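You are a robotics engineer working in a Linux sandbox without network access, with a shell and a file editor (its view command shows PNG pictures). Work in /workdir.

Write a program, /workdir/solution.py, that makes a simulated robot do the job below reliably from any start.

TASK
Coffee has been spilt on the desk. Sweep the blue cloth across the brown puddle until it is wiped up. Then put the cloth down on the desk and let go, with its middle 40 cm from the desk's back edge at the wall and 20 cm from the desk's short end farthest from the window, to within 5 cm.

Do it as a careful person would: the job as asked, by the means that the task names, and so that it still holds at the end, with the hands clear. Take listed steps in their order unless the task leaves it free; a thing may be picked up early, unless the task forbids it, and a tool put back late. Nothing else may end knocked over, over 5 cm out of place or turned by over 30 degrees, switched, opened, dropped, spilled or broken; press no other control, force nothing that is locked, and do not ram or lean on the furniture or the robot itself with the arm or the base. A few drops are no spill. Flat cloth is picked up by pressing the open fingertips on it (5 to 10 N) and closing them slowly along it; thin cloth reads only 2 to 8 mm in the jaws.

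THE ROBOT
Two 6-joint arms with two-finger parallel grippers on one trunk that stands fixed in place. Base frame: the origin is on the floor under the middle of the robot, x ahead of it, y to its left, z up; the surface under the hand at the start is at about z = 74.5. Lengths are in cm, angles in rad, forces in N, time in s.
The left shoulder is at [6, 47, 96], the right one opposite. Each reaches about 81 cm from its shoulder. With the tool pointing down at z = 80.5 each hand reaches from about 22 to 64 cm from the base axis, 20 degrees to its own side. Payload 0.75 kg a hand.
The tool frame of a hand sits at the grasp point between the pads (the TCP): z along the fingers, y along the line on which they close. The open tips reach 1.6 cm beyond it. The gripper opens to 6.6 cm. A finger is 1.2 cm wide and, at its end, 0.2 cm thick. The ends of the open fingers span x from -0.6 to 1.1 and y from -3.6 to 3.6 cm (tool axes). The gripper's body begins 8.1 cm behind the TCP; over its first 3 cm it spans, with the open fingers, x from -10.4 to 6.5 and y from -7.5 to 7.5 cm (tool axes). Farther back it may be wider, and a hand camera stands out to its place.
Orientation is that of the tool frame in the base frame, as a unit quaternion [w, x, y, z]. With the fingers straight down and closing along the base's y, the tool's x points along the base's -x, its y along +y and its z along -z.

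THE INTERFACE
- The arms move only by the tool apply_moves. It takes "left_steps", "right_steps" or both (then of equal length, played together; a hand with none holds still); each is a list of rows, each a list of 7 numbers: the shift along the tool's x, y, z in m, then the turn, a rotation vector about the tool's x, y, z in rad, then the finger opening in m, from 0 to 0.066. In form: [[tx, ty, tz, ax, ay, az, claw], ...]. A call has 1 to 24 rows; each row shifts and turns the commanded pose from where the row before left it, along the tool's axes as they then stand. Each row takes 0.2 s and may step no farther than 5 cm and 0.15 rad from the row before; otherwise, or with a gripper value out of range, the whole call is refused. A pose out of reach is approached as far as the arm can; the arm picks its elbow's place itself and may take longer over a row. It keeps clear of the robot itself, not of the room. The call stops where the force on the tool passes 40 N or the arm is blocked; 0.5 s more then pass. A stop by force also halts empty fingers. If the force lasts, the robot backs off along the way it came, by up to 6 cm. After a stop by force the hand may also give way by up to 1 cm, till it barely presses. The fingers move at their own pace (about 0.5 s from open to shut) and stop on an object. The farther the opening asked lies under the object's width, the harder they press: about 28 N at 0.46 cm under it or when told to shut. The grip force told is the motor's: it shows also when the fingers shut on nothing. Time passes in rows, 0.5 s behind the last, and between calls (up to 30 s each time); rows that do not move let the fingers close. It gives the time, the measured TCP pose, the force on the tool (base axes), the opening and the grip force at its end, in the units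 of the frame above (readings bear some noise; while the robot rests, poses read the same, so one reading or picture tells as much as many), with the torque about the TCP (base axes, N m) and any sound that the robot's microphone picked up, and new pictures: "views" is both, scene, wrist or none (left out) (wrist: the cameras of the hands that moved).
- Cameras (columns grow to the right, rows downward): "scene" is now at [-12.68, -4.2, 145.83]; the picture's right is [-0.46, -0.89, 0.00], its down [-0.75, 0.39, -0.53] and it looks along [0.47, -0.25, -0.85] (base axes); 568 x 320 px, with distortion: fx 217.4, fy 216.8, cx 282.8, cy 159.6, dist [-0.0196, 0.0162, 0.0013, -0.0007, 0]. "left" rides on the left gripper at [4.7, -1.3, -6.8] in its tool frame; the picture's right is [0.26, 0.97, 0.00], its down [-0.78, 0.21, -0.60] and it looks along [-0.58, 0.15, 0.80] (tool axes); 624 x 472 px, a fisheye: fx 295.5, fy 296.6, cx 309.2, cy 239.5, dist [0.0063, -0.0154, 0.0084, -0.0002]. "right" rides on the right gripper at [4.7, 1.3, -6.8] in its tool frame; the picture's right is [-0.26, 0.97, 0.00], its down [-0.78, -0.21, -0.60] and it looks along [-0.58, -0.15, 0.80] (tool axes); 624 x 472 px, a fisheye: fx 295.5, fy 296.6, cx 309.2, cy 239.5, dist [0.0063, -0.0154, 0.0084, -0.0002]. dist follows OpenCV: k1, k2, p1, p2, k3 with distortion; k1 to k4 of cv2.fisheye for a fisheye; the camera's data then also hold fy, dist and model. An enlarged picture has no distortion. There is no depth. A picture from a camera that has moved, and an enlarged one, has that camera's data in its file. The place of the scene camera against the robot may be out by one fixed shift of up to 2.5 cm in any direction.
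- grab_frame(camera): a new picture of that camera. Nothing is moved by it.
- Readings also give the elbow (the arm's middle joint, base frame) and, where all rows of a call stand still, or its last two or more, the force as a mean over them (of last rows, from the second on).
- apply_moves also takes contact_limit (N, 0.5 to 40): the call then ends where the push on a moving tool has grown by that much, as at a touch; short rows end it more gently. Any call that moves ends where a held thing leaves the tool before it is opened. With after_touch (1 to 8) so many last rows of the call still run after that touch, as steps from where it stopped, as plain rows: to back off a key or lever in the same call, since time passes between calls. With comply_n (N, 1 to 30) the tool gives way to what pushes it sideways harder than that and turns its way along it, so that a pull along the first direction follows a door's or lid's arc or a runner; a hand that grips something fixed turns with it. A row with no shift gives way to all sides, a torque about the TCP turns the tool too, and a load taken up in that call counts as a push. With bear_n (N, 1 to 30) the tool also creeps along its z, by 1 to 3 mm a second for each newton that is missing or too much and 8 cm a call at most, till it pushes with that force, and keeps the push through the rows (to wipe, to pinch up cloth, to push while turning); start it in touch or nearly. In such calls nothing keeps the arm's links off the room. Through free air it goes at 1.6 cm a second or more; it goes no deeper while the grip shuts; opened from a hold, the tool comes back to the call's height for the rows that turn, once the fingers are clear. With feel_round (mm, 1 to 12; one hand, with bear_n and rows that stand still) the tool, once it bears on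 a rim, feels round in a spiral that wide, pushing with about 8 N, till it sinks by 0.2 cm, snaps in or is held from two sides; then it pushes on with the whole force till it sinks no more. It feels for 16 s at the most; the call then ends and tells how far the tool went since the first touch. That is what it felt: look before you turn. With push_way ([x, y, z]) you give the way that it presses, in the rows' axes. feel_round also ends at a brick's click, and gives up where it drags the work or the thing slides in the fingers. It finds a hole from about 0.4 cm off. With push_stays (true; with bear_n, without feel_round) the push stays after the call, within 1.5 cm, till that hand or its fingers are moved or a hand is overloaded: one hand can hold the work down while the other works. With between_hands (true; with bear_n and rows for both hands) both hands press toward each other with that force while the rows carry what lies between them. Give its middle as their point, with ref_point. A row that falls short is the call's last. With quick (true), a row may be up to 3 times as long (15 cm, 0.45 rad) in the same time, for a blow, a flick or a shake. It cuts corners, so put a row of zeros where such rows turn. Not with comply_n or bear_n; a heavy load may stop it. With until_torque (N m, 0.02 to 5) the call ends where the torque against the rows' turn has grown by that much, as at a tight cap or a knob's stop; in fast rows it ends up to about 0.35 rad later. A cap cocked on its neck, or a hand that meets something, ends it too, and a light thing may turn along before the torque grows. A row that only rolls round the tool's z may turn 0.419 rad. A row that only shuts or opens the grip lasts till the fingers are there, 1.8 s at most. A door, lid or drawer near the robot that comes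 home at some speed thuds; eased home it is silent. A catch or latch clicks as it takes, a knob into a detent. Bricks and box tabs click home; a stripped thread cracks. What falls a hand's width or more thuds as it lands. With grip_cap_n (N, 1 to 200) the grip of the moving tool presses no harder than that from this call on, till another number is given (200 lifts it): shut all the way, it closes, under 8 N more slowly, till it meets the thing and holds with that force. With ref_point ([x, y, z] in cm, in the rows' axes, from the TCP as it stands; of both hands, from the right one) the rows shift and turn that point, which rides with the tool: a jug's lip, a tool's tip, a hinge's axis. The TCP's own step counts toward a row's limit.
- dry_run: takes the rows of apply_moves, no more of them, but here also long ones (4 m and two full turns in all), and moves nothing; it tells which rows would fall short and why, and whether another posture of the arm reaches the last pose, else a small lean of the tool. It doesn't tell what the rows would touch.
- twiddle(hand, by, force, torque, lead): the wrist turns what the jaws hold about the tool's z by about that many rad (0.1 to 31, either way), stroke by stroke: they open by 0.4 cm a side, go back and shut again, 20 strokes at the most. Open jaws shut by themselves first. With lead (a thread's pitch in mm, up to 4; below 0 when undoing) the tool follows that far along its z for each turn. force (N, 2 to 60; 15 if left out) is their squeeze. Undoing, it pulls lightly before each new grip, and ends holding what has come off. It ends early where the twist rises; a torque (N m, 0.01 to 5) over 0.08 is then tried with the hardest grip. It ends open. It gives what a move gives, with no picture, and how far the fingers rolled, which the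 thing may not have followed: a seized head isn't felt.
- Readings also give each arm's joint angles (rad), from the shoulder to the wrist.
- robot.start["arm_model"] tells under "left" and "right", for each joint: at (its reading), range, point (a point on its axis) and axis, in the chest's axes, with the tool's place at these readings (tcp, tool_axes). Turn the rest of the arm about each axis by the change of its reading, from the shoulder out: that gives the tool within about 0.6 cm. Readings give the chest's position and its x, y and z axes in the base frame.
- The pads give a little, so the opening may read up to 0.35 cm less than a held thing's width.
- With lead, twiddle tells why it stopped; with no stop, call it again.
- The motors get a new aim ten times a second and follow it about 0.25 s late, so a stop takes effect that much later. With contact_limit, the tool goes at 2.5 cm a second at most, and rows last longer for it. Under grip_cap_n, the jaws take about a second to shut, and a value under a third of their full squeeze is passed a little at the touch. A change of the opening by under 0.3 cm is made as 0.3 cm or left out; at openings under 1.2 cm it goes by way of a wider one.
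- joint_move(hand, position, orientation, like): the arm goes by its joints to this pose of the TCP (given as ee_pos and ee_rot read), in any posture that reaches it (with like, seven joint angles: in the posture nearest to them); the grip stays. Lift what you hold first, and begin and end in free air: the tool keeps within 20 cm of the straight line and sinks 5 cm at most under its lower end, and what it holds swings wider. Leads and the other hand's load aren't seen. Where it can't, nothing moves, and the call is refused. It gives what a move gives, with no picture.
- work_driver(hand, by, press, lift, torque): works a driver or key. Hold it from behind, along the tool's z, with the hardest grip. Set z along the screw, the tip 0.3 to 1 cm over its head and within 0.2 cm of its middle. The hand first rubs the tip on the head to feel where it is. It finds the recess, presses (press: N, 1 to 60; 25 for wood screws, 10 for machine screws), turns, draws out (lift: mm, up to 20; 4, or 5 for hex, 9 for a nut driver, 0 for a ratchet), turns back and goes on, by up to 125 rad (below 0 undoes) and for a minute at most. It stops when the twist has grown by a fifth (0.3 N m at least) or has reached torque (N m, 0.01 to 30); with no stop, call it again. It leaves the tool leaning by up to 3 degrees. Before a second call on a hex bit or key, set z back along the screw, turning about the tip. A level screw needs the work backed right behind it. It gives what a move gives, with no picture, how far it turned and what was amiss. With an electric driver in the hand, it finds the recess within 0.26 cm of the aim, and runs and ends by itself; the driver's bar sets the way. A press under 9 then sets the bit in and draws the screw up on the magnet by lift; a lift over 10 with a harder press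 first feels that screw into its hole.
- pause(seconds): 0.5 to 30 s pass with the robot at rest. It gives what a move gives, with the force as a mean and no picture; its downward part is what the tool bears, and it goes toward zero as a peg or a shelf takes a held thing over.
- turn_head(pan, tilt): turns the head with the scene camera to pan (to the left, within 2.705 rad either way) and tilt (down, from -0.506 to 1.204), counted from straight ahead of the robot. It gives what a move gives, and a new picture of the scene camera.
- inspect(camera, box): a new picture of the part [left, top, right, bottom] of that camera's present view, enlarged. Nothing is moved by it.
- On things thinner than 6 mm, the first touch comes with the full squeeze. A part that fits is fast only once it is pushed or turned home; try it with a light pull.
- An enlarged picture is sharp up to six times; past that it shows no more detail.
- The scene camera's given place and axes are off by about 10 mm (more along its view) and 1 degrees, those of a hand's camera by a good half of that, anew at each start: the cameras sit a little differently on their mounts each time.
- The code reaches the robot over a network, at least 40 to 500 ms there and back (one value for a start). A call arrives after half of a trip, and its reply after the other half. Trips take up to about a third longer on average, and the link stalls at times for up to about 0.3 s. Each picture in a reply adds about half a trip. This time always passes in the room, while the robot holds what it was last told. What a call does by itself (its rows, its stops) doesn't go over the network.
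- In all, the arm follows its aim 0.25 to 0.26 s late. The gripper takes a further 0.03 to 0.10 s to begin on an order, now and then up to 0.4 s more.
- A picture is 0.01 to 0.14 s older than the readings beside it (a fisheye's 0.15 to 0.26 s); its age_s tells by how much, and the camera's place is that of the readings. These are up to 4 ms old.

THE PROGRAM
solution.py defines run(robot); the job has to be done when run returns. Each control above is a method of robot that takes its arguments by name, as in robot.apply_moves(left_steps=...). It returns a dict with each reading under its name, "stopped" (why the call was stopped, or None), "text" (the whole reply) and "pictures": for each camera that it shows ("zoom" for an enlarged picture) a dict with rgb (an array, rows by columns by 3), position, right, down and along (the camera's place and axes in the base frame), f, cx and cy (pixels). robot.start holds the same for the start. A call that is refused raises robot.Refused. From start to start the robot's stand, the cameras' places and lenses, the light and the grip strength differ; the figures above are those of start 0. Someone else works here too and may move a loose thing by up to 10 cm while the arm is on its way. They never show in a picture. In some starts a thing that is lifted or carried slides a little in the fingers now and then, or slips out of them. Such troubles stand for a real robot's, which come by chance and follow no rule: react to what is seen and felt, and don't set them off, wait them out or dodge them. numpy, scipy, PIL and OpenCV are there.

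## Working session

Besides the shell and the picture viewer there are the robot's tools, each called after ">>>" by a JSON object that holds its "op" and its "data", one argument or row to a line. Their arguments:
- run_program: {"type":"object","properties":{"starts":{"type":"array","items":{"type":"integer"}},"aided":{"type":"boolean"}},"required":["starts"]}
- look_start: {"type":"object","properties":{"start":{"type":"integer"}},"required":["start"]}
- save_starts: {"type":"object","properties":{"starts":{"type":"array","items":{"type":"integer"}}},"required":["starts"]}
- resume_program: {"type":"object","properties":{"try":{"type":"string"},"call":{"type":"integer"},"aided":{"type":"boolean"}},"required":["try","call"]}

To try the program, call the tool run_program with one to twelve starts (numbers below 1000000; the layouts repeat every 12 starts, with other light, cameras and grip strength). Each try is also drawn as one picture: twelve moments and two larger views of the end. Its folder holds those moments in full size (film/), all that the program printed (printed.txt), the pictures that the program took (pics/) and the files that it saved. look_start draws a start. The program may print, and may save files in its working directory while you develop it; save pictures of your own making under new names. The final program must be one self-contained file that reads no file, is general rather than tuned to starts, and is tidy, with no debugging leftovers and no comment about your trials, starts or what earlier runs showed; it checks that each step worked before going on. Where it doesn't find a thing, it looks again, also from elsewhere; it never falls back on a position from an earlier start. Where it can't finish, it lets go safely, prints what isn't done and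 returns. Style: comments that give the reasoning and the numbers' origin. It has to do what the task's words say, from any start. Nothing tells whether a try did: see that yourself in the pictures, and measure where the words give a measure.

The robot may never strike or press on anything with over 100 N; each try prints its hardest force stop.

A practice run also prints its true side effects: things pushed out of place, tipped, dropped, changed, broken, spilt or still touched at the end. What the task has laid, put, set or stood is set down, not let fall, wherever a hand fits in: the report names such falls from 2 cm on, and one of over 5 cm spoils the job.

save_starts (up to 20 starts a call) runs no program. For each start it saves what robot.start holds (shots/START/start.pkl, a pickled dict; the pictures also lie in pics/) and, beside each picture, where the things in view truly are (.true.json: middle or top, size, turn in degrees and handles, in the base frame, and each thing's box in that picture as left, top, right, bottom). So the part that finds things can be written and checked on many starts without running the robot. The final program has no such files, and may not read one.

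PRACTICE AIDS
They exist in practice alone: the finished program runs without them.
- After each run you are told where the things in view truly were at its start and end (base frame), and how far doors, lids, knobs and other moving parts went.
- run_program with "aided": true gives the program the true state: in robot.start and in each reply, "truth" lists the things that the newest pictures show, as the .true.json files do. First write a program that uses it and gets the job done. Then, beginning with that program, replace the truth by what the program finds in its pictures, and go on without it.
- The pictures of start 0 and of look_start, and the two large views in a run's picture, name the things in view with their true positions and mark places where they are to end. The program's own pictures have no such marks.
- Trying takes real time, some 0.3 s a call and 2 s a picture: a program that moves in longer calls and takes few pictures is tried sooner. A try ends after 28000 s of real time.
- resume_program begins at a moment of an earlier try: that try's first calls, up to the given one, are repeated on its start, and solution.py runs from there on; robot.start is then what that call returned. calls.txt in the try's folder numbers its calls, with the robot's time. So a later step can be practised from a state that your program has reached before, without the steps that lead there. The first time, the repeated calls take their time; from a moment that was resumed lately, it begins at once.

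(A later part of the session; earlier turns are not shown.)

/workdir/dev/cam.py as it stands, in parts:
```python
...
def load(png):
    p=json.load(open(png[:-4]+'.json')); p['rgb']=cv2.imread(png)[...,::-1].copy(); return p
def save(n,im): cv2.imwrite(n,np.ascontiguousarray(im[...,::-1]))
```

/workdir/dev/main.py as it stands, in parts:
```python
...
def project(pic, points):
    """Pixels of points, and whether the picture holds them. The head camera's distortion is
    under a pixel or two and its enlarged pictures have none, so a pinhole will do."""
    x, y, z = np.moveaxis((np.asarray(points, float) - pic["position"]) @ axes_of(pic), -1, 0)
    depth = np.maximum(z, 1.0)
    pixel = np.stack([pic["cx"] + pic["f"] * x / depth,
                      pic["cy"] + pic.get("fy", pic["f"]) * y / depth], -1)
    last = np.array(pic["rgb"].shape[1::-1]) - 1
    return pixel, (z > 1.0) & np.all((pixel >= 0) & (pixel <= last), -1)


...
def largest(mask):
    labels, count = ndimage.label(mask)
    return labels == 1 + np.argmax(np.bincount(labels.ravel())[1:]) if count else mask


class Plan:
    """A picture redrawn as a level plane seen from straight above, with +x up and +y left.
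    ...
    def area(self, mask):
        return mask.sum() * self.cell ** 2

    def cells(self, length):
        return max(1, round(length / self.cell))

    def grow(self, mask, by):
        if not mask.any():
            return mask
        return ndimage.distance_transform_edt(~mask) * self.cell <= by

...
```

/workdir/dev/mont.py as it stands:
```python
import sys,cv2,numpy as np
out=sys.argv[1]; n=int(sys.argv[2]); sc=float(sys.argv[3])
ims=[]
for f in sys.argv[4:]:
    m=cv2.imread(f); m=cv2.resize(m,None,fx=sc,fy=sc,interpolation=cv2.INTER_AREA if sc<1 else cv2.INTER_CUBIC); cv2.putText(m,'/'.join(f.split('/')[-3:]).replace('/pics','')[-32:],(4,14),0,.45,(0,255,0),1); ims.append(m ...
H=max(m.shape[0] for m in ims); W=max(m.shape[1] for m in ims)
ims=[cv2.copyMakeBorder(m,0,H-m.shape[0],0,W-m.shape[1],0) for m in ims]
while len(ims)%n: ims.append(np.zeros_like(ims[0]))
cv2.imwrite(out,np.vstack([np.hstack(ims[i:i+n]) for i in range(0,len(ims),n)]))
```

View /workdir/runs/007_start0/film.png

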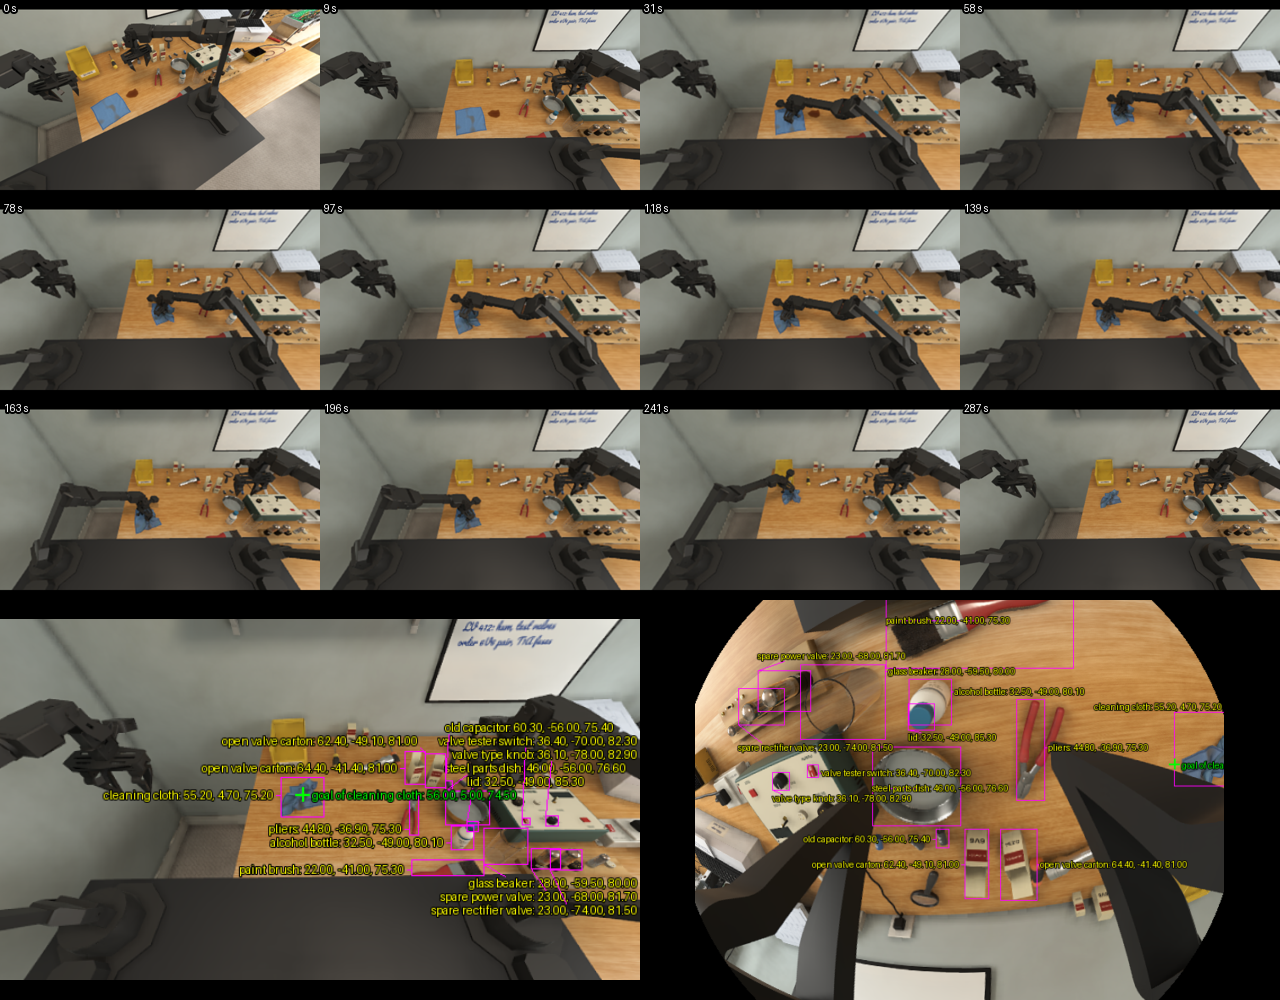

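```bash
cd /workdir; ls runs/007_start0/pics runs/007_start1/pics | tr '\n' ' '; echo; cut -c1-190 runs/007_start0/log.txt | head -75
```

```text
runs/007_start0/pics: 000_left.json 000_left.png 000_right.json 000_right.png 000_scene.json 000_scene.png 003_scene.json 003_scene.png 004_zoom.json 004_zoom.png 005_scene.json 005_scene.png 006_zoom.json 006_zoom.png 007_scene.json 007_scene.png 008_zoom.json 008_zoom.png 010_zoom.json 010_zoom.png 015_zoom.json 015_zoom.png 016_zoom.json 016_zoom.png 019_zoom.json 019_zoom.png 032_zoom.json 032_zoom.png 055_zoom.json 055_zoom.png 056_zoom.json 056_zoom.png 059_zoom.json 059_zoom.png 072_zoom.json 072_zoom.png 095_zoom.json 095_zoom.png 096_zoom.json 096_zoom.png 099_zoom.json 099_zoom.png 110_zoom.json 110_zoom.png 119_zoom.json 119_zoom.png 120_zoom.json 120_zoom.png 122_zoom.json 122_zoom.png 133_zoom.json 133_zoom.png 148_zoom.json 148_zoom.png 149_zoom.json 149_zoom.png 152_zoom.json 152_zoom.png 161_zoom.json 161_zoom.png 174_zoom.json 174_zoom.png 175_zoom.json 175_zoom.png  runs/007_start1/pics: 000_left.json 000_left.png 000_right.json 000_right.png 000_scene.json 000_scene.png 003_scene.json 003_scene.png 004_zoom.json 004_zoom.png 005_scene.json 005_scene.png 006_zoom.json 006_zoom.png 007_scene.json 007_scene.png 008_zoom.json 008_zoom.png 010_zoom.json 010_zoom.png 015_zoom.json 015_zoom.png 016_zoom.json 016_zoom.png 021_zoom.json 021_zoom.png 032_zoom.json 032_zoom.png 056_zoom.json 056_zoom.png 057_zoom.json 057_zoom.png 061_zoom.json 061_zoom.png 073_zoom.json 073_zoom.png 096_zoom.json 096_zoom.png 098_zoom.json 098_zoom.png 101_zoom.json 101_zoom.png 113_zoom.json 113_zoom.png 135_zoom.json 135_zoom.png 136_zoom.json 136_zoom.png 139_zoom.json 139_zoom.png 151_zoom.json 151_zoom.png 164_zoom.json 164_zoom.png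 165_zoom.json 165_zoom.png 168_zoom.json 168_zoom.png 179_zoom.json 179_zoom.png 191_zoom.json 191_zoom.png 192_zoom.json 192_zoom.png 195_zoom.json 195_zoom.png 205_zoom.json 205_zoom.png 213_zoom.json 213_zoom.png 214_zoom.json 214_zoom.png 216_zoom.json 216_zoom.png 228_zoom.json 228_zoom.png 247_zoom.json 247_zoom.png 248_zoom.json 248_zoom.png 250_zoom.json 250_zoom.png 261_zoom.json 261_zoom.png 275_zoom.json 275_zoom.png 276_zoom.json 276_zoom.png 278_zoom.json 278_zoom.png 288_zoom.json 288_zoom.png 301_zoom.json 301_zoom.png 302_zoom.json 302_zoom.png 305_zoom.json 305_zoom.png 315_zoom.json 315_zoom.png 333_zoom.json 333_zoom.png 334_zoom.json 334_zoom.png 336_zoom.json 336_zoom.png 346_zoom.json 346_zoom.png 360_zoom.json 360_zoom.png 361_zoom.json 361_zoom.png 363_zoom.json 363_zoom.png 372_zoom.json 372_zoom.png 385_zoom.json 385_zoom.png 386_zoom.json 386_zoom.png 388_zoom.json 388_zoom.png 397_zoom.json 397_zoom.png 415_zoom.json 415_zoom.png 416_zoom.json 416_zoom.png 419_zoom.json 419_zoom.png 429_zoom.json 429_zoom.png 
t=2.2 l n=8 b=None tip=[ 30.18  41.76 103.29] roll=-0.23 lean=1 F=[11.5, -2.1, 3.9] w=6.6 g=0.0  C=[35.3, 4.8, 74.6] top=74.7 open=1.0
t=4.1 r n=7 b=None tip=[ 30.22 -41.6  103.19] roll=0.34 lean=1 F=[11.5, 3.4, 3.8] w=6.6 g=0.1  C=[35.3, 4.8, 74.6] top=74.7 open=1.0
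t=13.0 l n=18 b=None tip=[35.66  6.88 81.41] roll=-0.23 lean=1 F=[1.9, -3.7, 5.7] w=0.0 g=21.1  C=[35.3, 4.8, 74.6] top=74.7 open=1.0
t=15.5 l n=6 b=None tip=[35.68  6.82 81.38] roll=-0.23 lean=1 F=[1.3, -1.5, 1.1] w=6.59 g=0.1  C=[35.3, 4.8, 74.6] top=74.7 open=1.0
t=17.0 l n=5 b=None tip=[35.47  7.25 91.92] roll=1.72 lean=2 F=[-1.2, 0.8, -8.3] w=6.59 g=0.0  C=[35.3, 4.8, 74.6] top=74.7 open=1.0
t=19.8 l n=11 b=None tip=[ 30.23  41.96 104.16] roll=-1.95 lean=2 F=[12.9, -2.4, 4.5] w=6.59 g=0.1  C=[35.3, 4.8, 74.6] top=74.7 open=1.0
t=25.0 r n=21 b=None tip=[34.87  2.01 80.31] roll=-0.80 lean=1 F=[1.7, 2.8, 4.6] w=6.6 g=0.0  C=[35.3, 4.8, 74.6] top=74.7 open=1.0
t=26.2 r n=3 b=None tip=[34.65  2.02 76.29] roll=-0.24 lean=0 F=[-4.8, -8.7, 4.2] w=6.6 g=0.1  C=[35.3, 4.8, 74.6] top=74.7 open=1.0
t=27.8 r n=5 b=8.0 tip=[34.64  2.04 74.95] roll=-0.18 lean=0 F=[-10.9, -19.9, 8.4] w=6.59 g=0.1  C=[35.3, 4.9, 74.6] top=74.8 open=1.0
t=29.4 r n=5 b=8.0 tip=[34.78  2.3  74.94] roll=-0.17 lean=0 F=[-10.0, -16.7, 12.6] w=6.58 g=0.1  C=[35.5, 5.1, 74.6] top=74.8 open=1.0
t=30.7 r n=4 b=8.0 tip=[34.84  2.45 74.82] roll=4.85 lean=5 F=[-3.8, -5.6, 12.2] w=6.58 g=0.0  C=[35.5, 5.1, 74.6] top=74.9 open=1.0
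t=32.1 r n=4 b=8.0 tip=[34.94  2.55 75.18] roll=9.57 lean=10 F=[-10.9, -14.6, 13.7] w=6.59 g=0.0  C=[35.5, 5.1, 74.6] top=74.9 open=1.0
t=33.9 r n=6 b=8.0 tip=[34.82  2.51 75.04] roll=-4.46 lean=4 F=[-6.2, -12.9, 13.0] w=6.58 g=0.1  C=[35.5, 5.3, 74.6] top=74.9 open=1.0
t=35.2 r n=4 b=8.0 tip=[34.86  2.62 75.16] roll=-9.79 lean=10 F=[-0.3, -2.8, 14.8] w=6.55 g=0.0  C=[35.7, 5.4, 74.6] top=74.9 open=1.0
t=37.0 r n=6 b=8.0 tip=[34.9   2.7  74.81] roll=5.17 lean=5 F=[-3.9, -7.7, 13.7] w=6.58 g=0.0  C=[35.5, 5.3, 74.6] top=74.8 open=1.0
t=38.3 r n=4 b=8.0 tip=[34.91  2.7  74.81] roll=5.17 lean=5 F=[-2.8, -7.4, 13.5] w=6.58 g=0.1  C=[35.5, 5.3, 74.6] top=74.8 open=1.0
t=39.7 r n=4 b=8.0 tip=[34.91  2.71 74.81] roll=5.49 lean=6 F=[1.8, 3.4, 14.0] w=6.59 g=0.0  C=[35.5, 5.3, 74.6] top=74.8 open=1.0
t=49.4 r n=19 b=8.0 tip=[35.09  2.57 74.86] roll=5.84 lean=6 F=[-2.5, -6.1, 13.1] w=0.22 g=13.5  C=[35.7, 4.5, 75.1] top=78.0 open=0.77
t=54.1 r n=21 b=3.0 tip=[ 42.8  -19.85  74.68] roll=0.69 lean=1 F=[8.6, 14.8, 8.5] w=0.22 g=14.0  C=[43.2, -16.6, 75.3] top=78.6 open=0.6
t=57.7 r n=15 b=3.0 tip=[39.46 -4.81 74.64] roll=-1.03 lean=1 F=[-11.5, -18.8, 9.3] w=0.22 g=13.2  C=[40.3, -4.4, 75.1] top=77.8 open=0.67
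t=61.0 r n=14 b=3.0 tip=[ 40.5  -18.86  74.66] roll=0.78 lean=1 F=[8.5, 15.2, 10.4] w=0.22 g=13.9  C=[41.2, -16.0, 75.2] top=77.8 open=0.63
t=64.4 r n=14 b=3.0 tip=[36.61 -5.53 74.64] roll=-0.34 lean=2 F=[-7.8, -16.8, 9.6] w=0.22 g=14.0  C=[37.8, -5.1, 75.1] top=77.7 open=0.66
t=68.0 r n=15 b=3.0 tip=[ 45.21 -18.06  74.68] roll=1.21 lean=1 F=[8.5, 15.2, 10.9] w=0.22 g=13.8  C=[45.2, -15.1, 75.2] top=78.7 open=0.59
t=71.4 r n=14 b=3.0 tip=[42.19 -4.33 74.65] roll=-1.00 lean=1 F=[-13.4, -19.4, 8.9] w=0.22 g=14.1  C=[42.8, -3.9, 75.1] top=77.2 open=0.65
t=74.8 r n=14 b=3.0 tip=[ 43.25 -19.02  74.7 ] roll=0.77 lean=2 F=[9.8, 15.0, 10.0] w=0.22 g=13.4  C=[44.0, -16.2, 75.2] top=78.3 open=0.62
t=78.3 r n=14 b=3.0 tip=[39.28 -4.91 74.65] roll=-0.22 lean=1 F=[-10.6, -18.6, 10.2] w=0.22 g=13.6  C=[40.4, -4.6, 75.1] top=77.3 open=0.65
t=80.9 r n=10 b=3.0 tip=[35.58  5.95 74.86] roll=0.01 lean=10 F=[-9.9, -22.4, 7.9] w=0.22 g=13.5  C=[36.3, 6.3, 75.1] top=77.7 open=0.64
t=82.5 r n=5 b=3.0 tip=[35.57  6.   74.86] roll=0.12 lean=10 F=[-4.2, -12.3, 8.7] w=0.22 g=13.7  C=[36.3, 6.4, 75.1] top=77.7 open=0.64
t=84.5 r n=6 b=None tip=[36.33  5.9  75.14] roll=-0.33 lean=10 F=[7.2, 4.6, 11.1] w=6.47 g=0.2  C=[35.8, 6.9, 75.1] top=77.7 open=0.7
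t=86.0 r n=5 b=None tip=[34.42  4.72 78.76] roll=0.04 lean=8 F=[14.4, 23.3, -7.0] w=6.58 g=0.1  C=[35.4, 6.9, 75.0] top=77.6 open=0.72
t=87.9 r n=6 b=None tip=[34.23  4.57 95.66] roll=0.22 lean=8 F=[-9.4, -15.6, -7.0] w=6.58 g=0.1  C=[35.4, 6.9, 75.0] top=77.6 open=0.72
t=91.2 r n=14 b=None tip=[ 30.17 -41.68 103.54] roll=1.60 lean=2 F=[11.8, 2.7, 4.2] w=6.58 g=0.0  C=[35.4, 6.9, 75.0] top=77.6 open=0.72
t=96.8 r n=23 b=None tip=[36.08  5.43 79.65] roll=-0.93 lean=10 F=[2.9, 3.4, 4.4] w=6.58 g=0.0  C=[35.4, 6.9, 75.0] top=77.6 open=0.72
t=98.1 r n=3 b=None tip=[35.64  5.74 76.35] roll=-0.33 lean=10 F=[-5.3, -9.1, 4.1] w=6.58 g=0.1  C=[35.4, 6.9, 75.0] top=77.6 open=0.72
t=99.6 r n=5 b=8.0 tip=[35.6   5.87 75.11] roll=-0.22 lean=10 F=[-9.7, -18.9, 9.0] w=6.56 g=0.1  C=[35.3, 6.9, 75.0] top=77.5 open=0.72
t=101.2 r n=5 b=8.0 tip=[35.68  6.01 75.12] roll=-0.15 lean=10 F=[-3.3, -6.6, 12.0] w=6.55 g=0.1  C=[35.3, 7.0, 75.0] top=77.4 open=0.73
t=102.5 r n=4 b=8.0 tip=[35.76  6.08 75.  ] roll=4.85 lean=12 F=[-11.7, -21.3, 13.0] w=6.55 g=0.1  C=[35.3, 7.0, 75.0] top=77.4 open=0.73
t=103.9 r n=4 b=8.0 tip=[35.91  6.24 75.42] roll=9.88 lean=15 F=[-7.9, -13.0, 13.8] w=6.56 g=0.0  C=[35.3, 7.0, 75.0] top=77.4 open=0.73
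t=105.7 r n=6 b=8.0 tip=[35.71  6.21 75.22] roll=-4.39 lean=11 F=[5.7, 7.6, 13.9] w=6.53 g=0.1  C=[35.4, 7.1, 75.0] top=77.4 open=0.73
t=107.0 r n=4 b=8.0 tip=[35.65  6.22 75.34] roll=-10.20 lean=15 F=[-9.5, -20.2, 12.7] w=6.53 g=0.1  C=[35.4, 7.1, 75.0] top=77.4 open=0.73
t=108.8 r n=6 b=8.0 tip=[35.76  6.27 75.03] roll=5.13 lean=12 F=[-6.3, -12.6, 11.5] w=6.56 g=0.0  C=[35.3, 7.1, 75.0] top=77.4 open=0.73
t=110.2 r n=4 b=8.0 tip=[35.77  6.28 75.03] roll=5.13 lean=12 F=[-3.6, -7.1, 12.1] w=6.56 g=0.1  C=[35.3, 7.1, 75.0] top=77.4 open=0.73
t=111.5 r n=4 b=8.0 tip=[35.76  6.29 75.06] roll=5.61 lean=12 F=[-7.9, -13.7, 13.1] w=6.58 g=0.3  C=[35.4, 7.1, 75.0] top=77.4 open=0.73
t=117.6 r n=19 b=8.0 tip=[36.04  6.26 75.05] roll=5.80 lean=12 F=[-2.3, -5.8, 12.8] w=0.34 g=28.1  C=[35.3, 7.3, 75.2] top=77.6 open=0.6
t=123.0 r n=24 b=3.0 tip=[ 39.78 -21.06  74.72] roll=2.24 lean=3 F=[10.0, 14.1, 8.5] w=0.32 g=28.0  C=[39.3, -18.6, 75.4] top=77.9 open=0.48
t=124.7 r n=6 b=3.0 tip=[ 41.1  -28.01  74.65] roll=0.36 lean=0 F=[8.1, 12.2, 8.2] w=0.34 g=28.5  C=[40.9, -25.5, 75.3] top=77.9 open=0.49
t=125.5 r n=1 b=3.0 tip=[ 41.2  -28.2   74.64] roll=-0.08 lean=0 F=[-1.3, 6.8, 10.3] w=0.32 g=28.2  C=[40.9, -25.6, 75.4] top=77.9 open=0.49
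t=126.4 r n=2 b=3.0 tip=[ 40.22 -29.38  74.66] roll=-0.36 lean=1 F=[14.7, 9.5, 8.1] w=0.32 g=28.0  C=[40.4, -26.8, 75.4] top=77.8 open=0.47
t=127.4 r n=2 b=3.0 tip=[ 39.95 -29.28  74.64] roll=-0.56 lean=1 F=[13.7, -0.1, 10.1] w=0.31 g=28.5  C=[40.3, -26.8, 75.3] top=77.8 open=0.48
t=128.6 r n=3 b=3.0 tip=[ 41.88 -28.27  74.63] roll=0.54 lean=2 F=[-16.7, -6.2, 14.3] w=0.32 g=27.8  C=[41.5, -26.6, 75.3] top=77.9 open=0.51
t=129.5 r n=2 b=3.0 tip=[ 43.17 -27.85  74.69] roll=0.25 lean=1 F=[-13.1, -6.2, 9.0] w=0.32 g=27.7  C=[42.4, -26.1, 75.3] top=78.0 open=0.51
t=130.5 r n=2 b=3.0 tip=[ 42.4  -28.53  74.66] roll=-0.24 lean=1 F=[13.8, 9.7, 5.1] w=0.32 g=28.1  C=[42.0, -26.4, 75.3] top=77.7 open=0.5
t=131.5 r n=2 b=3.0 tip=[ 41.87 -28.55  74.66] roll=-0.44 lean=1 F=[17.3, 4.2, 8.8] w=0.32 g=27.7  C=[41.8, -26.4, 75.3] top=77.6 open=0.5
t=136.8 r n=24 b=3.0 tip=[37.21 -1.27 74.87] roll=1.07 lean=9 F=[-9.0, -17.2, 7.8] w=0.32 g=28.0  C=[37.1, -0.6, 75.2] top=77.7 open=0.53
t=138.6 r n=6 b=3.0 tip=[36.31  5.73 74.9 ] roll=0.69 lean=11 F=[-11.0, -22.7, 9.6] w=0.32 g=27.7  C=[36.0, 6.3, 75.3] top=77.7 open=0.53
t=140.2 r n=5 b=3.0 tip=[36.3   5.77 74.9 ] roll=0.69 lean=11 F=[-9.3, -20.9, 9.0] w=0.32 g=28.1  C=[36.0, 6.4, 75.3] top=77.7 open=0.53
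t=143.1 r n=6 b=None tip=[36.56  5.94 75.13] roll=0.66 lean=12 F=[6.6, 6.3, 10.1] w=6.53 g=0.1  C=[35.8, 7.1, 75.1] top=76.9 open=0.67
t=144.7 r n=5 b=None tip=[34.88  4.44 78.73] roll=1.10 lean=9 F=[14.5, 23.8, -6.8] w=6.6 g=0.0  C=[35.5, 6.8, 75.1] top=76.8 open=0.7
t=146.4 r n=6 b=None tip=[34.63  4.11 94.83] roll=1.07 lean=9 F=[-3.4, -5.0, -8.1] w=6.6 g=0.1  C=[35.5, 6.8, 75.1] top=76.8 open=0.7
t=149.8 r n=14 b=None tip=[ 30.03 -41.65 104.05] roll=2.29 lean=2 F=[11.6, 3.6, 4.5] w=6.6 g=0.0  C=[35.5, 6.8, 75.1] top=76.8 open=0.7
t=154.4 l n=18 b=None tip=[36.13  8.09 80.24] roll=0.15 lean=1 F=[2.7, -4.1, 4.8] w=6.59 g=0.1  C=[35.5, 6.8, 75.1] top=76.8 open=0.7
t=155.6 l n=3 b=None tip=[36.06  8.3  76.14] roll=0.16 lean=1 F=[-7.7, 7.9, 4.1] w=6.59 g=0.0  C=[35.5, 6.8, 75.1] top=76.8 open=0.69
t=157.3 l n=5 b=8.0 tip=[36.13  8.2  74.8 ] roll=0.21 lean=0 F=[-8.8, 10.9, 10.8] w=6.59 g=0.1  C=[35.5, 6.8, 75.0] top=76.8 open=0.69
t=158.8 l n=5 b=8.0 tip=[36.17  8.11 74.79] roll=0.21 lean=0 F=[-10.4, 12.2, 13.0] w=6.58 g=0.0  C=[35.5, 6.8, 75.0] top=76.8 open=0.69
t=160.2 l n=4 b=8.0 tip=[36.24  8.02 75.02] roll=4.56 lean=5 F=[-7.8, 10.6, 11.9] w=6.58 g=0.1  C=[35.5, 6.8, 75.0] top=76.8 open=0.69
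t=161.6 l n=4 b=8.0 tip=[36.25  7.97 75.33] roll=10.31 lean=10 F=[-11.3, 15.5, 13.0] w=6.56 g=0.1  C=[35.5, 6.8, 75.1] top=76.8 open=0.69
t=163.3 l n=6 b=8.0 tip=[36.35  7.87 74.9 ] roll=-4.56 lean=5 F=[-4.5, 5.3, 13.2] w=6.58 g=0.1  C=[35.5, 6.8, 75.0] top=76.9 open=0.7
t=164.7 l n=4 b=8.0 tip=[36.47  7.79 75.28] roll=-10.01 lean=10 F=[-7.8, 9.0, 10.1] w=6.58 g=0.0  C=[35.6, 6.8, 75.0] top=76.9 open=0.7
t=166.3 l n=5 b=8.0 tip=[36.45  7.83 74.73] roll=-1.95 lean=2 F=[-0.4, -0.4, 13.4] w=6.58 g=0.1  C=[35.6, 6.8, 75.0] top=76.8 open=0.7
t=167.6 l n=4 b=8.0 tip=[36.55  7.74 74.71] roll=-1.59 lean=2 F=[3.9, -6.1, 14.1] w=6.58 g=0.0  C=[35.6, 6.8, 75.0] top=76.8 open=0.7
t=174.1 l n=19 b=8.0 tip=[36.52  7.57 74.72] roll=-1.49 lean=2 F=[-3.6, 4.4, 1.8] w=0.34 g=3.7 stopped in row 15 (left hand): the held thing left the tool; the commanded pose is now the meas
t=176.8 l n=5 b=3.0 tip=[36.77  7.29 74.73] roll=-1.29 lean=2 F=[-1.9, 1.9, 8.3] w=0.26 g=27.6  C=[35.7, 6.6, 75.2] top=77.5 open=0.52
t=179.7 l n=6 b=None tip=[36.85  7.29 74.76] roll=-1.34 lean=2 F=[-3.9, 5.1, -0.6] w=6.58 g=0.1  C=[35.9, 6.6, 75.0] top=76.8 open=0.67
t=181.2 l n=5 b=None tip=[36.18  8.37 79.22] roll=-1.53 lean=2 F=[-1.9, 1.4, -9.2] w=6.58 g=0.0  C=[35.8, 6.8, 75.0] top=76.8 open=0.67
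t=183.0 l n=6 b=None tip=[36.24  8.31 94.43] roll=-1.79 lean=2 F=[-0.3, 0.6, -8.3] w=6.58 g=0.1  C=[35.8, 6.8, 75.0] top=76.8 open=0.67
```

```bash
cd /workdir && cut -c1-170 runs/007_start0/log.txt | sed -n '76,140p' | awk '{ $7=""; print }' | cut -c1-170; cd dev; python3 mont.py m.png 3 0.6 ../runs/007_start0/pics/{016,056,096}_zoom.png ../runs/007_start1/pics/{016,057,098,136,192,416}_zoom.png; python3 -c "
import cv2;print(cv2.imread('m.png').shape, cv2.imread('../runs/007_start0/pics/056_zoom.png').shape)"
```

```text
t=185.7 l n=11 b=None tip=[ 30.04  104.23] roll=-1.95 lean=2 F=[11.2, -3.5, 5.5] w=6.58 g=0.1 C=[35.8, 6.8, 75.0] top=76.8 open=0.67
t=190.5 l n=19 b=None tip=[36.82 7.87  roll=0.51 lean=1 F=[2.8, -2.8, 5.1] w=6.58 g=0.0 C=[35.8, 6.8, 75.0] top=76.8 open=0.67
t=191.8 l n=3 b=None tip=[36.67 7.93  roll=0.15 lean=0 F=[3.1, -3.4, 5.2] w=6.58 g=0.0 C=[35.8, 6.8, 75.0] top=76.8 open=0.67
t=193.3 l n=5 b=8.0 tip=[36.63 7.96  roll=0.20 lean=0 F=[-2.4, 3.0, 6.9] w=6.58 g=0.1 C=[35.8, 6.8, 75.0] top=76.8 open=0.67
t=194.9 l n=5 b=8.0 tip=[36.72 7.82  roll=0.20 lean=1 F=[-4.3, 5.5, 14.5] w=6.58 g=0.1 C=[35.8, 6.7, 75.0] top=76.8 open=0.67
t=196.2 l n=4 b=8.0 tip=[36.67 7.88  roll=4.66 lean=5 F=[-6.5, 9.5, 9.8] w=6.58 g=0.0 C=[35.8, 6.7, 75.0] top=76.8 open=0.67
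t=197.6 l n=4 b=8.0 tip=[36.65 7.86  ] roll=10.16 lean=10 F=[-7.7, 11.1, 11.9] w=6.55 g=0.0 C=[35.8, 6.7, 75.0] top=76.8 open=0.67
t=199.4 l n=6 b=8.0 tip=[36.71 7.83  roll=-4.72 lean=5 F=[-4.5, 4.7, 15.8] w=6.58 g=0.0 C=[35.8, 6.7, 75.0] top=76.8 open=0.67
t=200.8 l n=4 b=8.0 tip=[36.81 7.75  roll=-9.96 lean=10 F=[-7.8, 8.1, 12.3] w=6.55 g=0.1 C=[35.8, 6.7, 75.0] top=76.8 open=0.67
t=202.3 l n=5 b=8.0 tip=[36.85 7.76  roll=-1.95 lean=2 F=[0.8, -2.4, 13.8] w=6.58 g=0.2 C=[35.8, 6.7, 75.0] top=76.8 open=0.68
t=203.7 l n=4 b=8.0 tip=[36.84 7.77  roll=-1.49 lean=2 F=[-2.9, 3.9, 13.7] w=6.58 g=0.0 C=[35.8, 6.7, 75.0] top=76.8 open=0.68
t=213.6 l n=19 b=8.0 tip=[36.67 7.48  roll=-1.24 lean=2 F=[-3.4, 1.6, 13.5] w=0.5 g=3.4 C=[35.7, 6.6, 75.2] top=77.3 open=0.52
t=214.9 l n=4 b=None tip=[36.02 9.06  roll=-0.32 lean=3 F=[3.3, -5.0, -8.2] w=0.22 g=28.2 C=[35.5, 7.6, 75.2] top=77.7 open=0.54
t=219.7 l n=21 b=None tip=[59.93 4.69  roll=-0.34 lean=33 F=[-20.9, 16.9, 4.3] w=0.22 g=28.5 C=[58.7, 3.9, 77.2] top=82.1 open=0.37
t=220.6 l n=2 b=None tip=[60.06 4.6  roll=-0.37 lean=33 F=[-21.7, 15.6, 5.7] w=0.22 g=28.3 C=[58.7, 3.8, 75.9] top=79.6 open=0.41
t=222.2 l n=5 b=3.0 tip=[60.18 4.54  roll=-0.32 lean=33 F=[-20.0, 15.5, 6.6] w=0.22 g=28.2 C=[58.8, 3.8, 75.6] top=78.6 open=0.42
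t=223.8 l n=5 b=3.0 tip=[60.36 4.39  roll=-0.30 lean=34 F=[-19.9, 16.0, 9.8] w=0.22 g=28.3 C=[58.8, 3.8, 75.5] top=78.5 open=0.42
t=225.3 l n=5 b=3.0 tip=[60.39 4.38  roll=-0.30 lean=34 F=[-14.1, 10.5, 7.9] w=0.22 g=27.8 C=[58.8, 3.8, 75.6] top=78.5 open=0.42
t=226.9 l n=5 b=3.0 tip=[60.41 4.37  roll=-0.30 lean=34 F=[-16.7, 13.3, 9.2] w=0.22 g=28.6 C=[58.9, 3.8, 75.6] top=78.5 open=0.42
t=229.5 l n=6 b=None tip=[60.44 4.42  roll=-0.06 lean=34 F=[4.8, -2.7, 0.4] w=6.56 g=0.0 C=[58.6, 3.2, 75.4] top=78.2 open=0.48
t=231.1 l n=5 b=None tip=[56.89 7.25  roll=-0.38 lean=31 F=[20.5, -15.1, -5.6] w=6.56 g=0.1 C=[58.0, 4.0, 75.3] top=78.0 open=0.52
t=232.8 l n=6 b=None tip=[56.65 7.43  roll=-0.36 lean=31 F=[-0.5, 2.0, -8.6] w=6.56 g=0.1 C=[58.0, 4.0, 75.3] top=78.0 open=0.52
t=236.0 l n=13 b=None tip=[ 29.97  104.1 ] roll=-1.95 lean=3 F=[10.3, -2.8, 4.5] w=6.56 g=0.1 C=[58.0, 4.0, 75.3] top=78.0 open=0.52
t=241.3 l n=22 b=None tip=[58.96 5.47  roll=0.26 lean=29 F=[5.4, -4.0, 5.3] w=6.56 g=0.0 C=[58.0, 4.0, 75.3] top=78.0 open=0.52
t=242.6 l n=3 b=None tip=[58.77 5.47  roll=-0.08 lean=28 F=[-22.9, 17.4, 4.7] w=6.56 g=0.0 C=[58.0, 4.0, 75.3] top=78.0 open=0.52
t=244.2 l n=5 b=8.0 tip=[58.98 5.22  roll=-0.23 lean=29 F=[-14.9, 12.4, 9.4] w=6.56 g=0.1 C=[58.0, 4.0, 75.3] top=78.0 open=0.52
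t=245.7 l n=5 b=8.0 tip=[59.16 5.06  roll=-0.29 lean=29 F=[-12.9, 9.8, 12.0] w=6.56 g=0.1 C=[58.1, 4.0, 75.3] top=78.0 open=0.52
t=247.1 l n=4 b=8.0 tip=[59.3 4.91  roll=5.07 lean=30 F=[-16.5, 13.9, 12.7] w=6.55 g=0.0 C=[58.1, 4.0, 75.4] top=78.0 open=0.52
t=248.4 l n=4 b=8.0 tip=[59.37 4.79  roll=9.98 lean=32 F=[-7.6, 7.5, 12.1] w=6.53 g=0.0 C=[58.1, 4.0, 75.3] top=78.0 open=0.52
t=250.4 l n=6 b=8.0 tip=[59.53 4.77  roll=-4.31 lean=31 F=[7.2, -6.0, 10.9] w=6.56 g=0.0 C=[58.1, 3.9, 75.4] top=78.0 open=0.52
t=251.8 l n=4 b=8.0 tip=[59.7 4.72  roll=-9.87 lean=32 F=[6.0, -3.9, 12.6] w=6.54 g=0.0 C=[58.1, 3.9, 75.4] top=78.0 open=0.51
t=253.4 l n=5 b=8.0 tip=[59.58 4.7  roll=-1.85 lean=31 F=[4.1, -3.1, 11.6] w=6.55 g=0.0 C=[58.1, 3.9, 75.4] top=78.0 open=0.51
t=265.0 l n=19 b=8.0 tip=[59.72 4.7  ] roll=-2.10 lean=31 F=[-6.1, 5.5, 11.9] w=0.34 g=21.6 C=[58.3, 4.0, 75.4] top=77.7 open=0.39
t=266.4 l n=4 b=None tip=[58.28 5.73  roll=-0.32 lean=27 F=[22.5, -16.1, -3.7] w=0.34 g=21.4 C=[57.3, 4.8, 75.4] top=77.6 open=0.41
t=267.6 l n=3 b=None tip=[55.44 6.06  roll=0.23 lean=20 F=[-0.9, 1.4, -7.9] w=0.34 g=21.7 C=[55.3, 5.2, 75.4] top=77.6 open=0.41
t=269.1 l n=5 b=3.0 tip=[55.66 5.82  roll=0.19 lean=21 F=[-1.4, 1.4, -0.4] w=0.34 g=21.6 C=[55.5, 5.1, 75.5] top=77.8 open=0.41
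t=270.7 l n=5 b=3.0 tip=[55.95 5.56  roll=0.15 lean=22 F=[-19.4, 17.9, 5.3] w=0.34 g=21.8 C=[55.7, 4.9, 75.4] top=77.6 open=0.41
t=272.2 l n=5 b=3.0 tip=[56.2 5.31  roll=0.19 lean=22 F=[-9.5, 8.6, 8.6] w=0.34 g=21.6 C=[55.9, 4.7, 75.3] top=77.5 open=0.4
t=279.9 l n=6 b=None tip=[56.38 5.55  roll=0.40 lean=22 F=[-11.8, 10.7, 0.0] w=6.58 g=0.0 C=[55.6, 4.5, 75.3] top=77.7 open=0.47
t=281.4 l n=5 b=None tip=[53.83 7.31  roll=0.19 lean=20 F=[18.9, -16.2, -7.7] w=6.59 g=0.0 C=[55.2, 4.7, 75.2] top=77.5 open=0.49
t=283.2 l n=6 b=None tip=[53.61 7.53  roll=0.26 lean=19 F=[-0.8, 0.8, -7.7] w=6.59 g=0.0 C=[55.2, 4.7, 75.2] top=77.5 open=0.49
t=286.4 l n=13 b=None tip=[ 30.14  104.39] roll=-2.05 lean=3 F=[11.3, -2.9, 4.6] w=6.59 g=0.2 C=[55.2, 4.7, 75.2] top=77.5 open=0.49
(573, 1023, 3) (319, 568, 3)
```

View /workdir/dev/m.png

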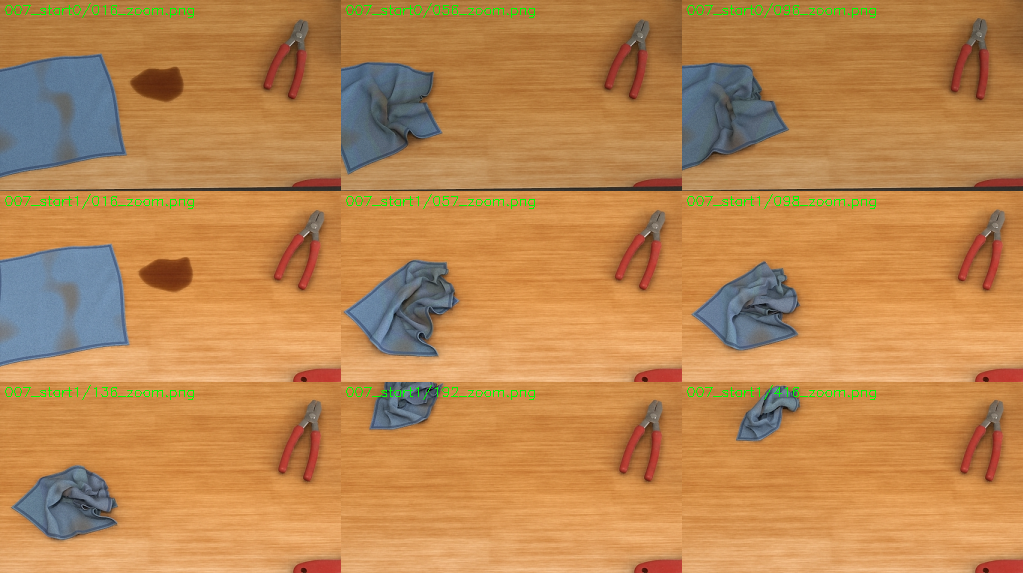

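```bash
cd /workdir/dev; ls ../runs/004_start3/pics/*zoom.png ../runs/004_start0/pics/*zoom.png | tr '\n' ' '; python3 mont.py m.png 3 0.75 ../runs/004_start3/pics/{013,017,021,023}_zoom.png ../runs/004_start0/pics/{012,024}_zoom.png; python3 - <<'E'
import re
for l in open('/workdir/runs/007_start1/log.txt'):
    t=float(l.split()[0][2:])
    if 255<t<400:
        l=re.sub(r' +',' ',l); l=re.sub(r'F=\[.*?\] ','',l); l=re.sub(r'roll=\S+ ','',l)
        if 'b=8.0' in l and 'n=19' not in l: continue
        print(l.strip()[:130])
E
```

```text
../runs/004_start0/pics/004_zoom.png ../runs/004_start0/pics/012_zoom.png ../runs/004_start0/pics/017_zoom.png ../runs/004_start0/pics/022_zoom.png ../runs/004_start0/pics/024_zoom.png ../runs/004_start3/pics/005_zoom.png ../runs/004_start3/pics/013_zoom.png ../runs/004_start3/pics/017_zoom.png ../runs/004_start3/pics/021_zoom.png ../runs/004_start3/pics/023_zoom.png t=257.7 r n=24 b=3.0 tip=[38.84 7.31 74.73] lean=19 w=0.38 g=32.7 C=[38.2, 6.2, 75.7] top=78.6 open=0.33
t=263.3 r n=24 b=3.0 tip=[ 47.13 -17.02 74.51] lean=2 w=0.38 g=33.0 C=[46.2, -16.8, 75.8] top=79.4 open=0.31
t=268.8 r n=23 b=3.0 tip=[42.86 7.64 74.89] lean=27 w=0.38 g=33.2 C=[42.3, 6.3, 75.6] top=78.3 open=0.33
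t=274.2 r n=23 b=3.0 tip=[ 45.63 -17.46 74.5 ] lean=3 w=0.38 g=32.8 C=[44.7, -17.2, 75.8] top=79.4 open=0.32
t=279.9 r n=24 b=3.0 tip=[40.74 7.58 74.81] lean=23 w=0.38 g=33.1 C=[40.2, 6.4, 75.7] top=78.4 open=0.33
t=282.3 r n=7 b=3.0 tip=[38.71 14.84 75.02] lean=37 w=0.38 g=32.7 C=[38.5, 13.1, 75.6] top=78.3 open=0.32
t=284.2 r n=5 b=3.0 tip=[38.68 15.01 75.05] lean=37 w=0.38 g=33.0 C=[38.4, 13.3, 75.6] top=78.3 open=0.32
t=287.4 r n=6 b=None tip=[37.73 15.77 75.28] lean=38 w=6.56 g=0.1 C=[38.2, 13.7, 75.5] top=78.0 open=0.38
t=289.3 r n=5 b=None tip=[35.82 11.01 77.19] lean=34 w=6.59 g=0.0 C=[37.9, 12.1, 75.4] top=77.8 open=0.38
t=291.4 r n=6 b=None tip=[35.66 10.6 93.99] lean=34 w=6.59 g=0.1 C=[37.9, 12.1, 75.4] top=77.8 open=0.38
t=295.4 r n=16 b=None tip=[ 29.79 -42.11 103.82] lean=3 w=6.59 g=0.0 C=[37.9, 12.1, 75.4] top=77.8 open=0.38
t=300.9 l n=17 b=None tip=[38.76 13.6 80.3 ] lean=0 w=6.59 g=0.0 C=[37.9, 12.1, 75.4] top=77.8 open=0.38
t=302.9 l n=3 b=None tip=[38.71 13.28 76.38] lean=0 w=6.59 g=0.0 C=[37.9, 12.1, 75.4] top=77.7 open=0.38
t=324.9 l n=19 b=8.0 tip=[38.51 12.25 74.65] lean=2 w=0.42 g=32.9 C=[38.3, 11.9, 75.6] top=78.4 open=0.23
t=326.6 l n=4 b=None tip=[38.23 14.29 75.49] lean=3 w=0.38 g=32.8 C=[38.1, 13.6, 76.0] top=79.2 open=0.25
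t=332.1 l n=23 b=None tip=[65.29 15.16 78.92] lean=29 w=0.38 g=33.0 C=[65.4, 15.0, 78.4] top=82.2 open=0.19
t=333.3 l n=2 b=None tip=[65.39 15.17 76.63] lean=29 w=0.38 g=33.2 C=[65.5, 14.9, 76.5] top=79.9 open=0.21
t=335.2 l n=5 b=3.0 tip=[65.46 15.19 75.44] lean=29 w=0.38 g=33.0 C=[65.5, 14.9, 75.8] top=78.8 open=0.21
t=337.0 l n=5 b=3.0 tip=[65.61 15.16 75.42] lean=30 w=0.38 g=33.4 C=[65.6, 14.9, 75.8] top=78.7 open=0.22
t=338.9 l n=5 b=3.0 tip=[65.63 15.16 75.37] lean=29 w=0.38 g=33.0 C=[65.6, 14.9, 75.8] top=78.7 open=0.22
t=342.1 l n=6 b=None tip=[65.65 14.74 75.4 ] lean=30 w=6.59 g=0.2 C=[65.9, 15.0, 75.6] top=78.2 open=0.27
t=344.0 l n=5 b=None tip=[62.04 16.97 78.32] lean=27 w=6.59 g=0.0 C=[65.5, 15.2, 75.5] top=77.9 open=0.32
t=346.1 l n=6 b=None tip=[61.61 17.17 94.3 ] lean=27 w=6.59 g=0.1 C=[65.5, 15.2, 75.5] top=77.9 open=0.32
t=349.4 l n=12 b=None tip=[ 30.1 41.83 104.08] lean=3 w=6.59 g=0.1 C=[65.5, 15.2, 75.5] top=77.9 open=0.32
t=355.9 l n=22 b=None tip=[66.32 16.44 80.4 ] lean=30 w=6.59 g=0.0 C=[65.5, 15.2, 75.5] top=77.9 open=0.32
t=357.8 l n=3 b=None tip=[66.27 16.47 75.98] lean=30 w=6.59 g=0.1 C=[65.5, 15.2, 75.5] top=77.9 open=0.32
t=382.1 l n=19 b=8.0 tip=[66.99 15.28 75.37] lean=33 w=0.42 g=33.4 C=[66.3, 15.6, 75.7] top=78.6 open=0.22
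t=383.6 l n=3 b=None tip=[65.89 16.63 75.33] lean=28 w=0.42 g=32.6 C=[65.4, 16.8, 75.7] top=78.7 open=0.23
t=385.4 l n=5 b=None tip=[60.3 15.78 75.38] lean=15 w=0.38 g=33.0 C=[59.9, 16.0, 75.9] top=79.2 open=0.26
t=387.3 l n=5 b=3.0 tip=[60.44 15.54 75.45] lean=16 w=0.38 g=33.1 C=[60.0, 15.8, 75.9] top=79.2 open=0.25
t=389.1 l n=5 b=3.0 tip=[60.8 15.34 75.29] lean=17 w=0.42 g=32.9 C=[60.3, 15.6, 75.8] top=79.0 open=0.26
t=391.0 l n=5 b=3.0 tip=[60.82 15.31 75.26] lean=17 w=0.38 g=33.6 C=[60.3, 15.6, 75.8] top=79.0 open=0.26
t=393.2 l n=6 b=None tip=[60.74 15.09 75.04] lean=17 w=6.56 g=0.2 C=[60.2, 15.4, 75.5] top=78.3 open=0.32
t=395.1 l n=5 b=None tip=[58.51 16.38 79.06] lean=15 w=6.59 g=0.1 C=[60.0, 15.6, 75.5] top=78.1 open=0.33
t=397.2 l n=6 b=None tip=[58.5 16.32 94.73] lean=15 w=6.59 g=0.0 C=[60.0, 15.6, 75.5] top=78.1 open=0.33
```

View /workdir/dev/m.png

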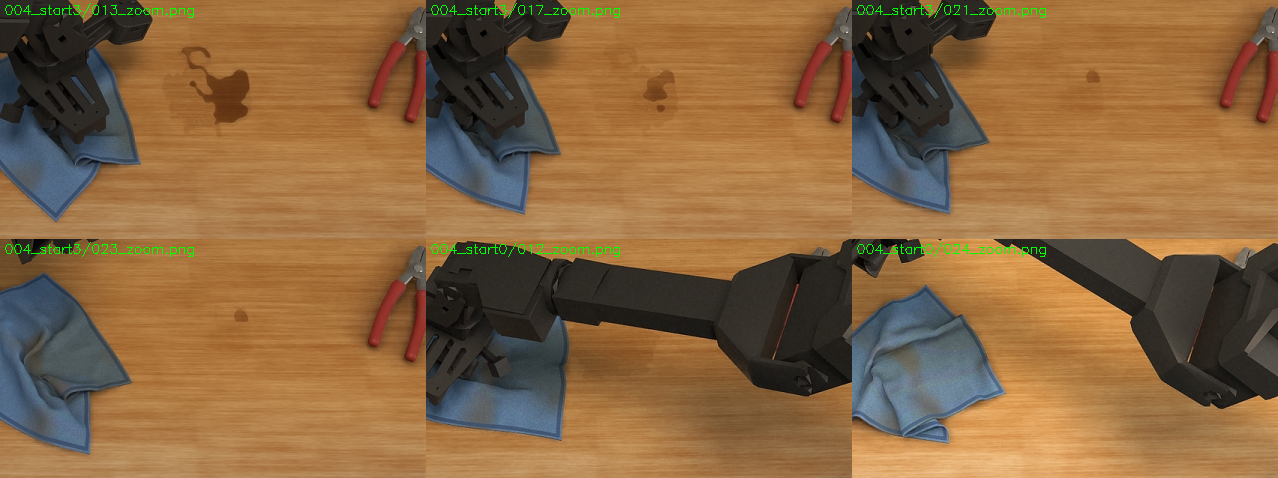

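```bash
cd /workdir/dev; cat > t3.py <<'E'
from main import *
from cam import load,save
import glob,sys
np.set_printoptions(precision=3,suppress=True)
def L(f):
    p=load(f); p['position']=np.array(p['position']); return p
def first_puddle(f,o):
    p=Plan(L(f),np.array([20,-40])+o,np.array([60,10])+o,0.125)
    w=np.median(p.log[p.brown],0)
    d=largest(ndimage.binary_opening(p.brown&(p.log[...,1]<w[1]-.35)&(p.red>w[0]-w[1]+.13),iterations=3))
    return p.xy[d]
def excess(f,puddle):
    low,high=puddle.min(0)-[7,15],puddle.max(0)+[7,15]
    c=Plan(L(f),low,high,0.125)
    from scipy.spatial import cKDTree
    zone=cKDTree(puddle).query(c.xy)[0]<5
    bare=~c.grow(ndimage.binary_opening(~c.brown,iterations=2),3)
    out=[]
    for v in (-c.log[...,1],-c.log[...,2],c.red):
        v=ndimage.gaussian_filter(v,0.25/c.cell)
        n=c.cells(10)
        pad=np.pad(np.where(bare,v,np.nan),((0,0),(n,n)),constant_values=np.nan)
        win=np.lib.stride_tricks.sliding_window_view(pad,2*n+1,1)[...,::4]
        e=np.zeros_like(v); m=bare&zone
        e[m]=v[m]-np.nanmedian(win[m],-1); out.append(e)
    return c,out
sets=[('../runs/004_start3/pics/',[5,13,17,21,23],[0,0]),('../runs/007_start0/pics/',[16,56,96,149,175],[0,0]),('../runs/007_start1/pics/',[16,57,98,136,192,248,416],[5,10])]
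ims=[]
for d,ns,o in sets:
    pud=first_puddle(d+f'{ns[0]:03d}_zoom.png',np.array(o))
    for n in ns[1:]:
        c,e=excess(d+f'{n:03d}_zoom.png',pud)
        s=lambda t: c.area(ndimage.binary_opening(e[0]>t,iterations=2))
        print(d[8:18],n,'max',np.array([x.max() for x in e]),'area>',[round(s(t),1) for t in (.04,.06,.08,.1,.15)])
        im=np.hstack([c.rgb]+[np.repeat(np.clip(128+x*k,0,255).astype('u1')[...,None],3,2)[:,70:-70] for x,k in zip(e,(1000,1000,2500))])
        ims.append(cv2.resize(im,(640,130),interpolation=cv2.INTER_AREA))
while len(ims)%2: ims.append(ims[0]*0)
save('m.png',np.vstack([np.hstack(ims[i:i+2]) for i in range(0,len(ims),2)]))
E
python3 t3.py
```

```text
004_start3 13 max [0.689 0.897 0.202] area> [np.float64(60.9), np.float64(53.0), np.float64(48.1), np.float64(45.3), np.float64(40.1)]
004_start3 17 max [0.495 0.627 0.132] area> [np.float64(47.5), np.float64(32.8), np.float64(24.6), np.float64(17.0), np.float64(12.6)]
004_start3 21 max [0.33  0.477 0.117] area> [np.float64(29.0), np.float64(15.8), np.float64(7.2), np.float64(3.9), np.float64(2.3)]
004_start3 23 max [0.329 0.47  0.122] area> [np.float64(28.6), np.float64(14.5), np.float64(5.5), np.float64(3.4), np.float64(2.2)]
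007_start0 56 max [0.077 0.133 0.041] area> [np.float64(16.5), np.float64(1.2), np.float64(0.0), np.float64(0.0), np.float64(0.0)]
007_start0 96 max [0.078 0.13  0.037] area> [np.float64(13.8), np.float64(0.5), np.float64(0.0), np.float64(0.0), np.float64(0.0)]
007_start0 149 max [0.071 0.118 0.036] area> [np.float64(10.6), np.float64(0.0), np.float64(0.0), np.float64(0.0), np.float64(0.0)]
007_start0 175 max [0.073 0.122 0.036] area> [np.float64(8.9), np.float64(0.4), np.float64(0.0), np.float64(0.0), np.float64(0.0)]
007_start1 57 max [0.082 0.13  0.039] area> [np.float64(7.2), np.float64(0.7), np.float64(0.0), np.float64(0.0), np.float64(0.0)]
007_start1 98 max [0.083 0.136 0.04 ] area> [np.float64(6.6), np.float64(1.3), np.float64(0.0), np.float64(0.0), np.float64(0.0)]
007_start1 136 max [0.077 0.117 0.039] area> [np.float64(7.9), np.float64(0.9), np.float64(0.0), np.float64(0.0), np.float64(0.0)]
007_start1 192 max [0.077 0.125 0.037] area> [np.float64(6.7), np.float64(0.8), np.float64(0.0), np.float64(0.0), np.float64(0.0)]
007_start1 248 max [0.088 0.133 0.043] area> [np.float64(9.0), np.float64(1.3), np.float64(0.0), np.float64(0.0), np.float64(0.0)]
007_start1 416 max [0.08  0.132 0.037] area> [np.float64(7.4), np.float64(1.2), np.float64(0.0), np.float64(0.0), np.float64(0.0)]
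```

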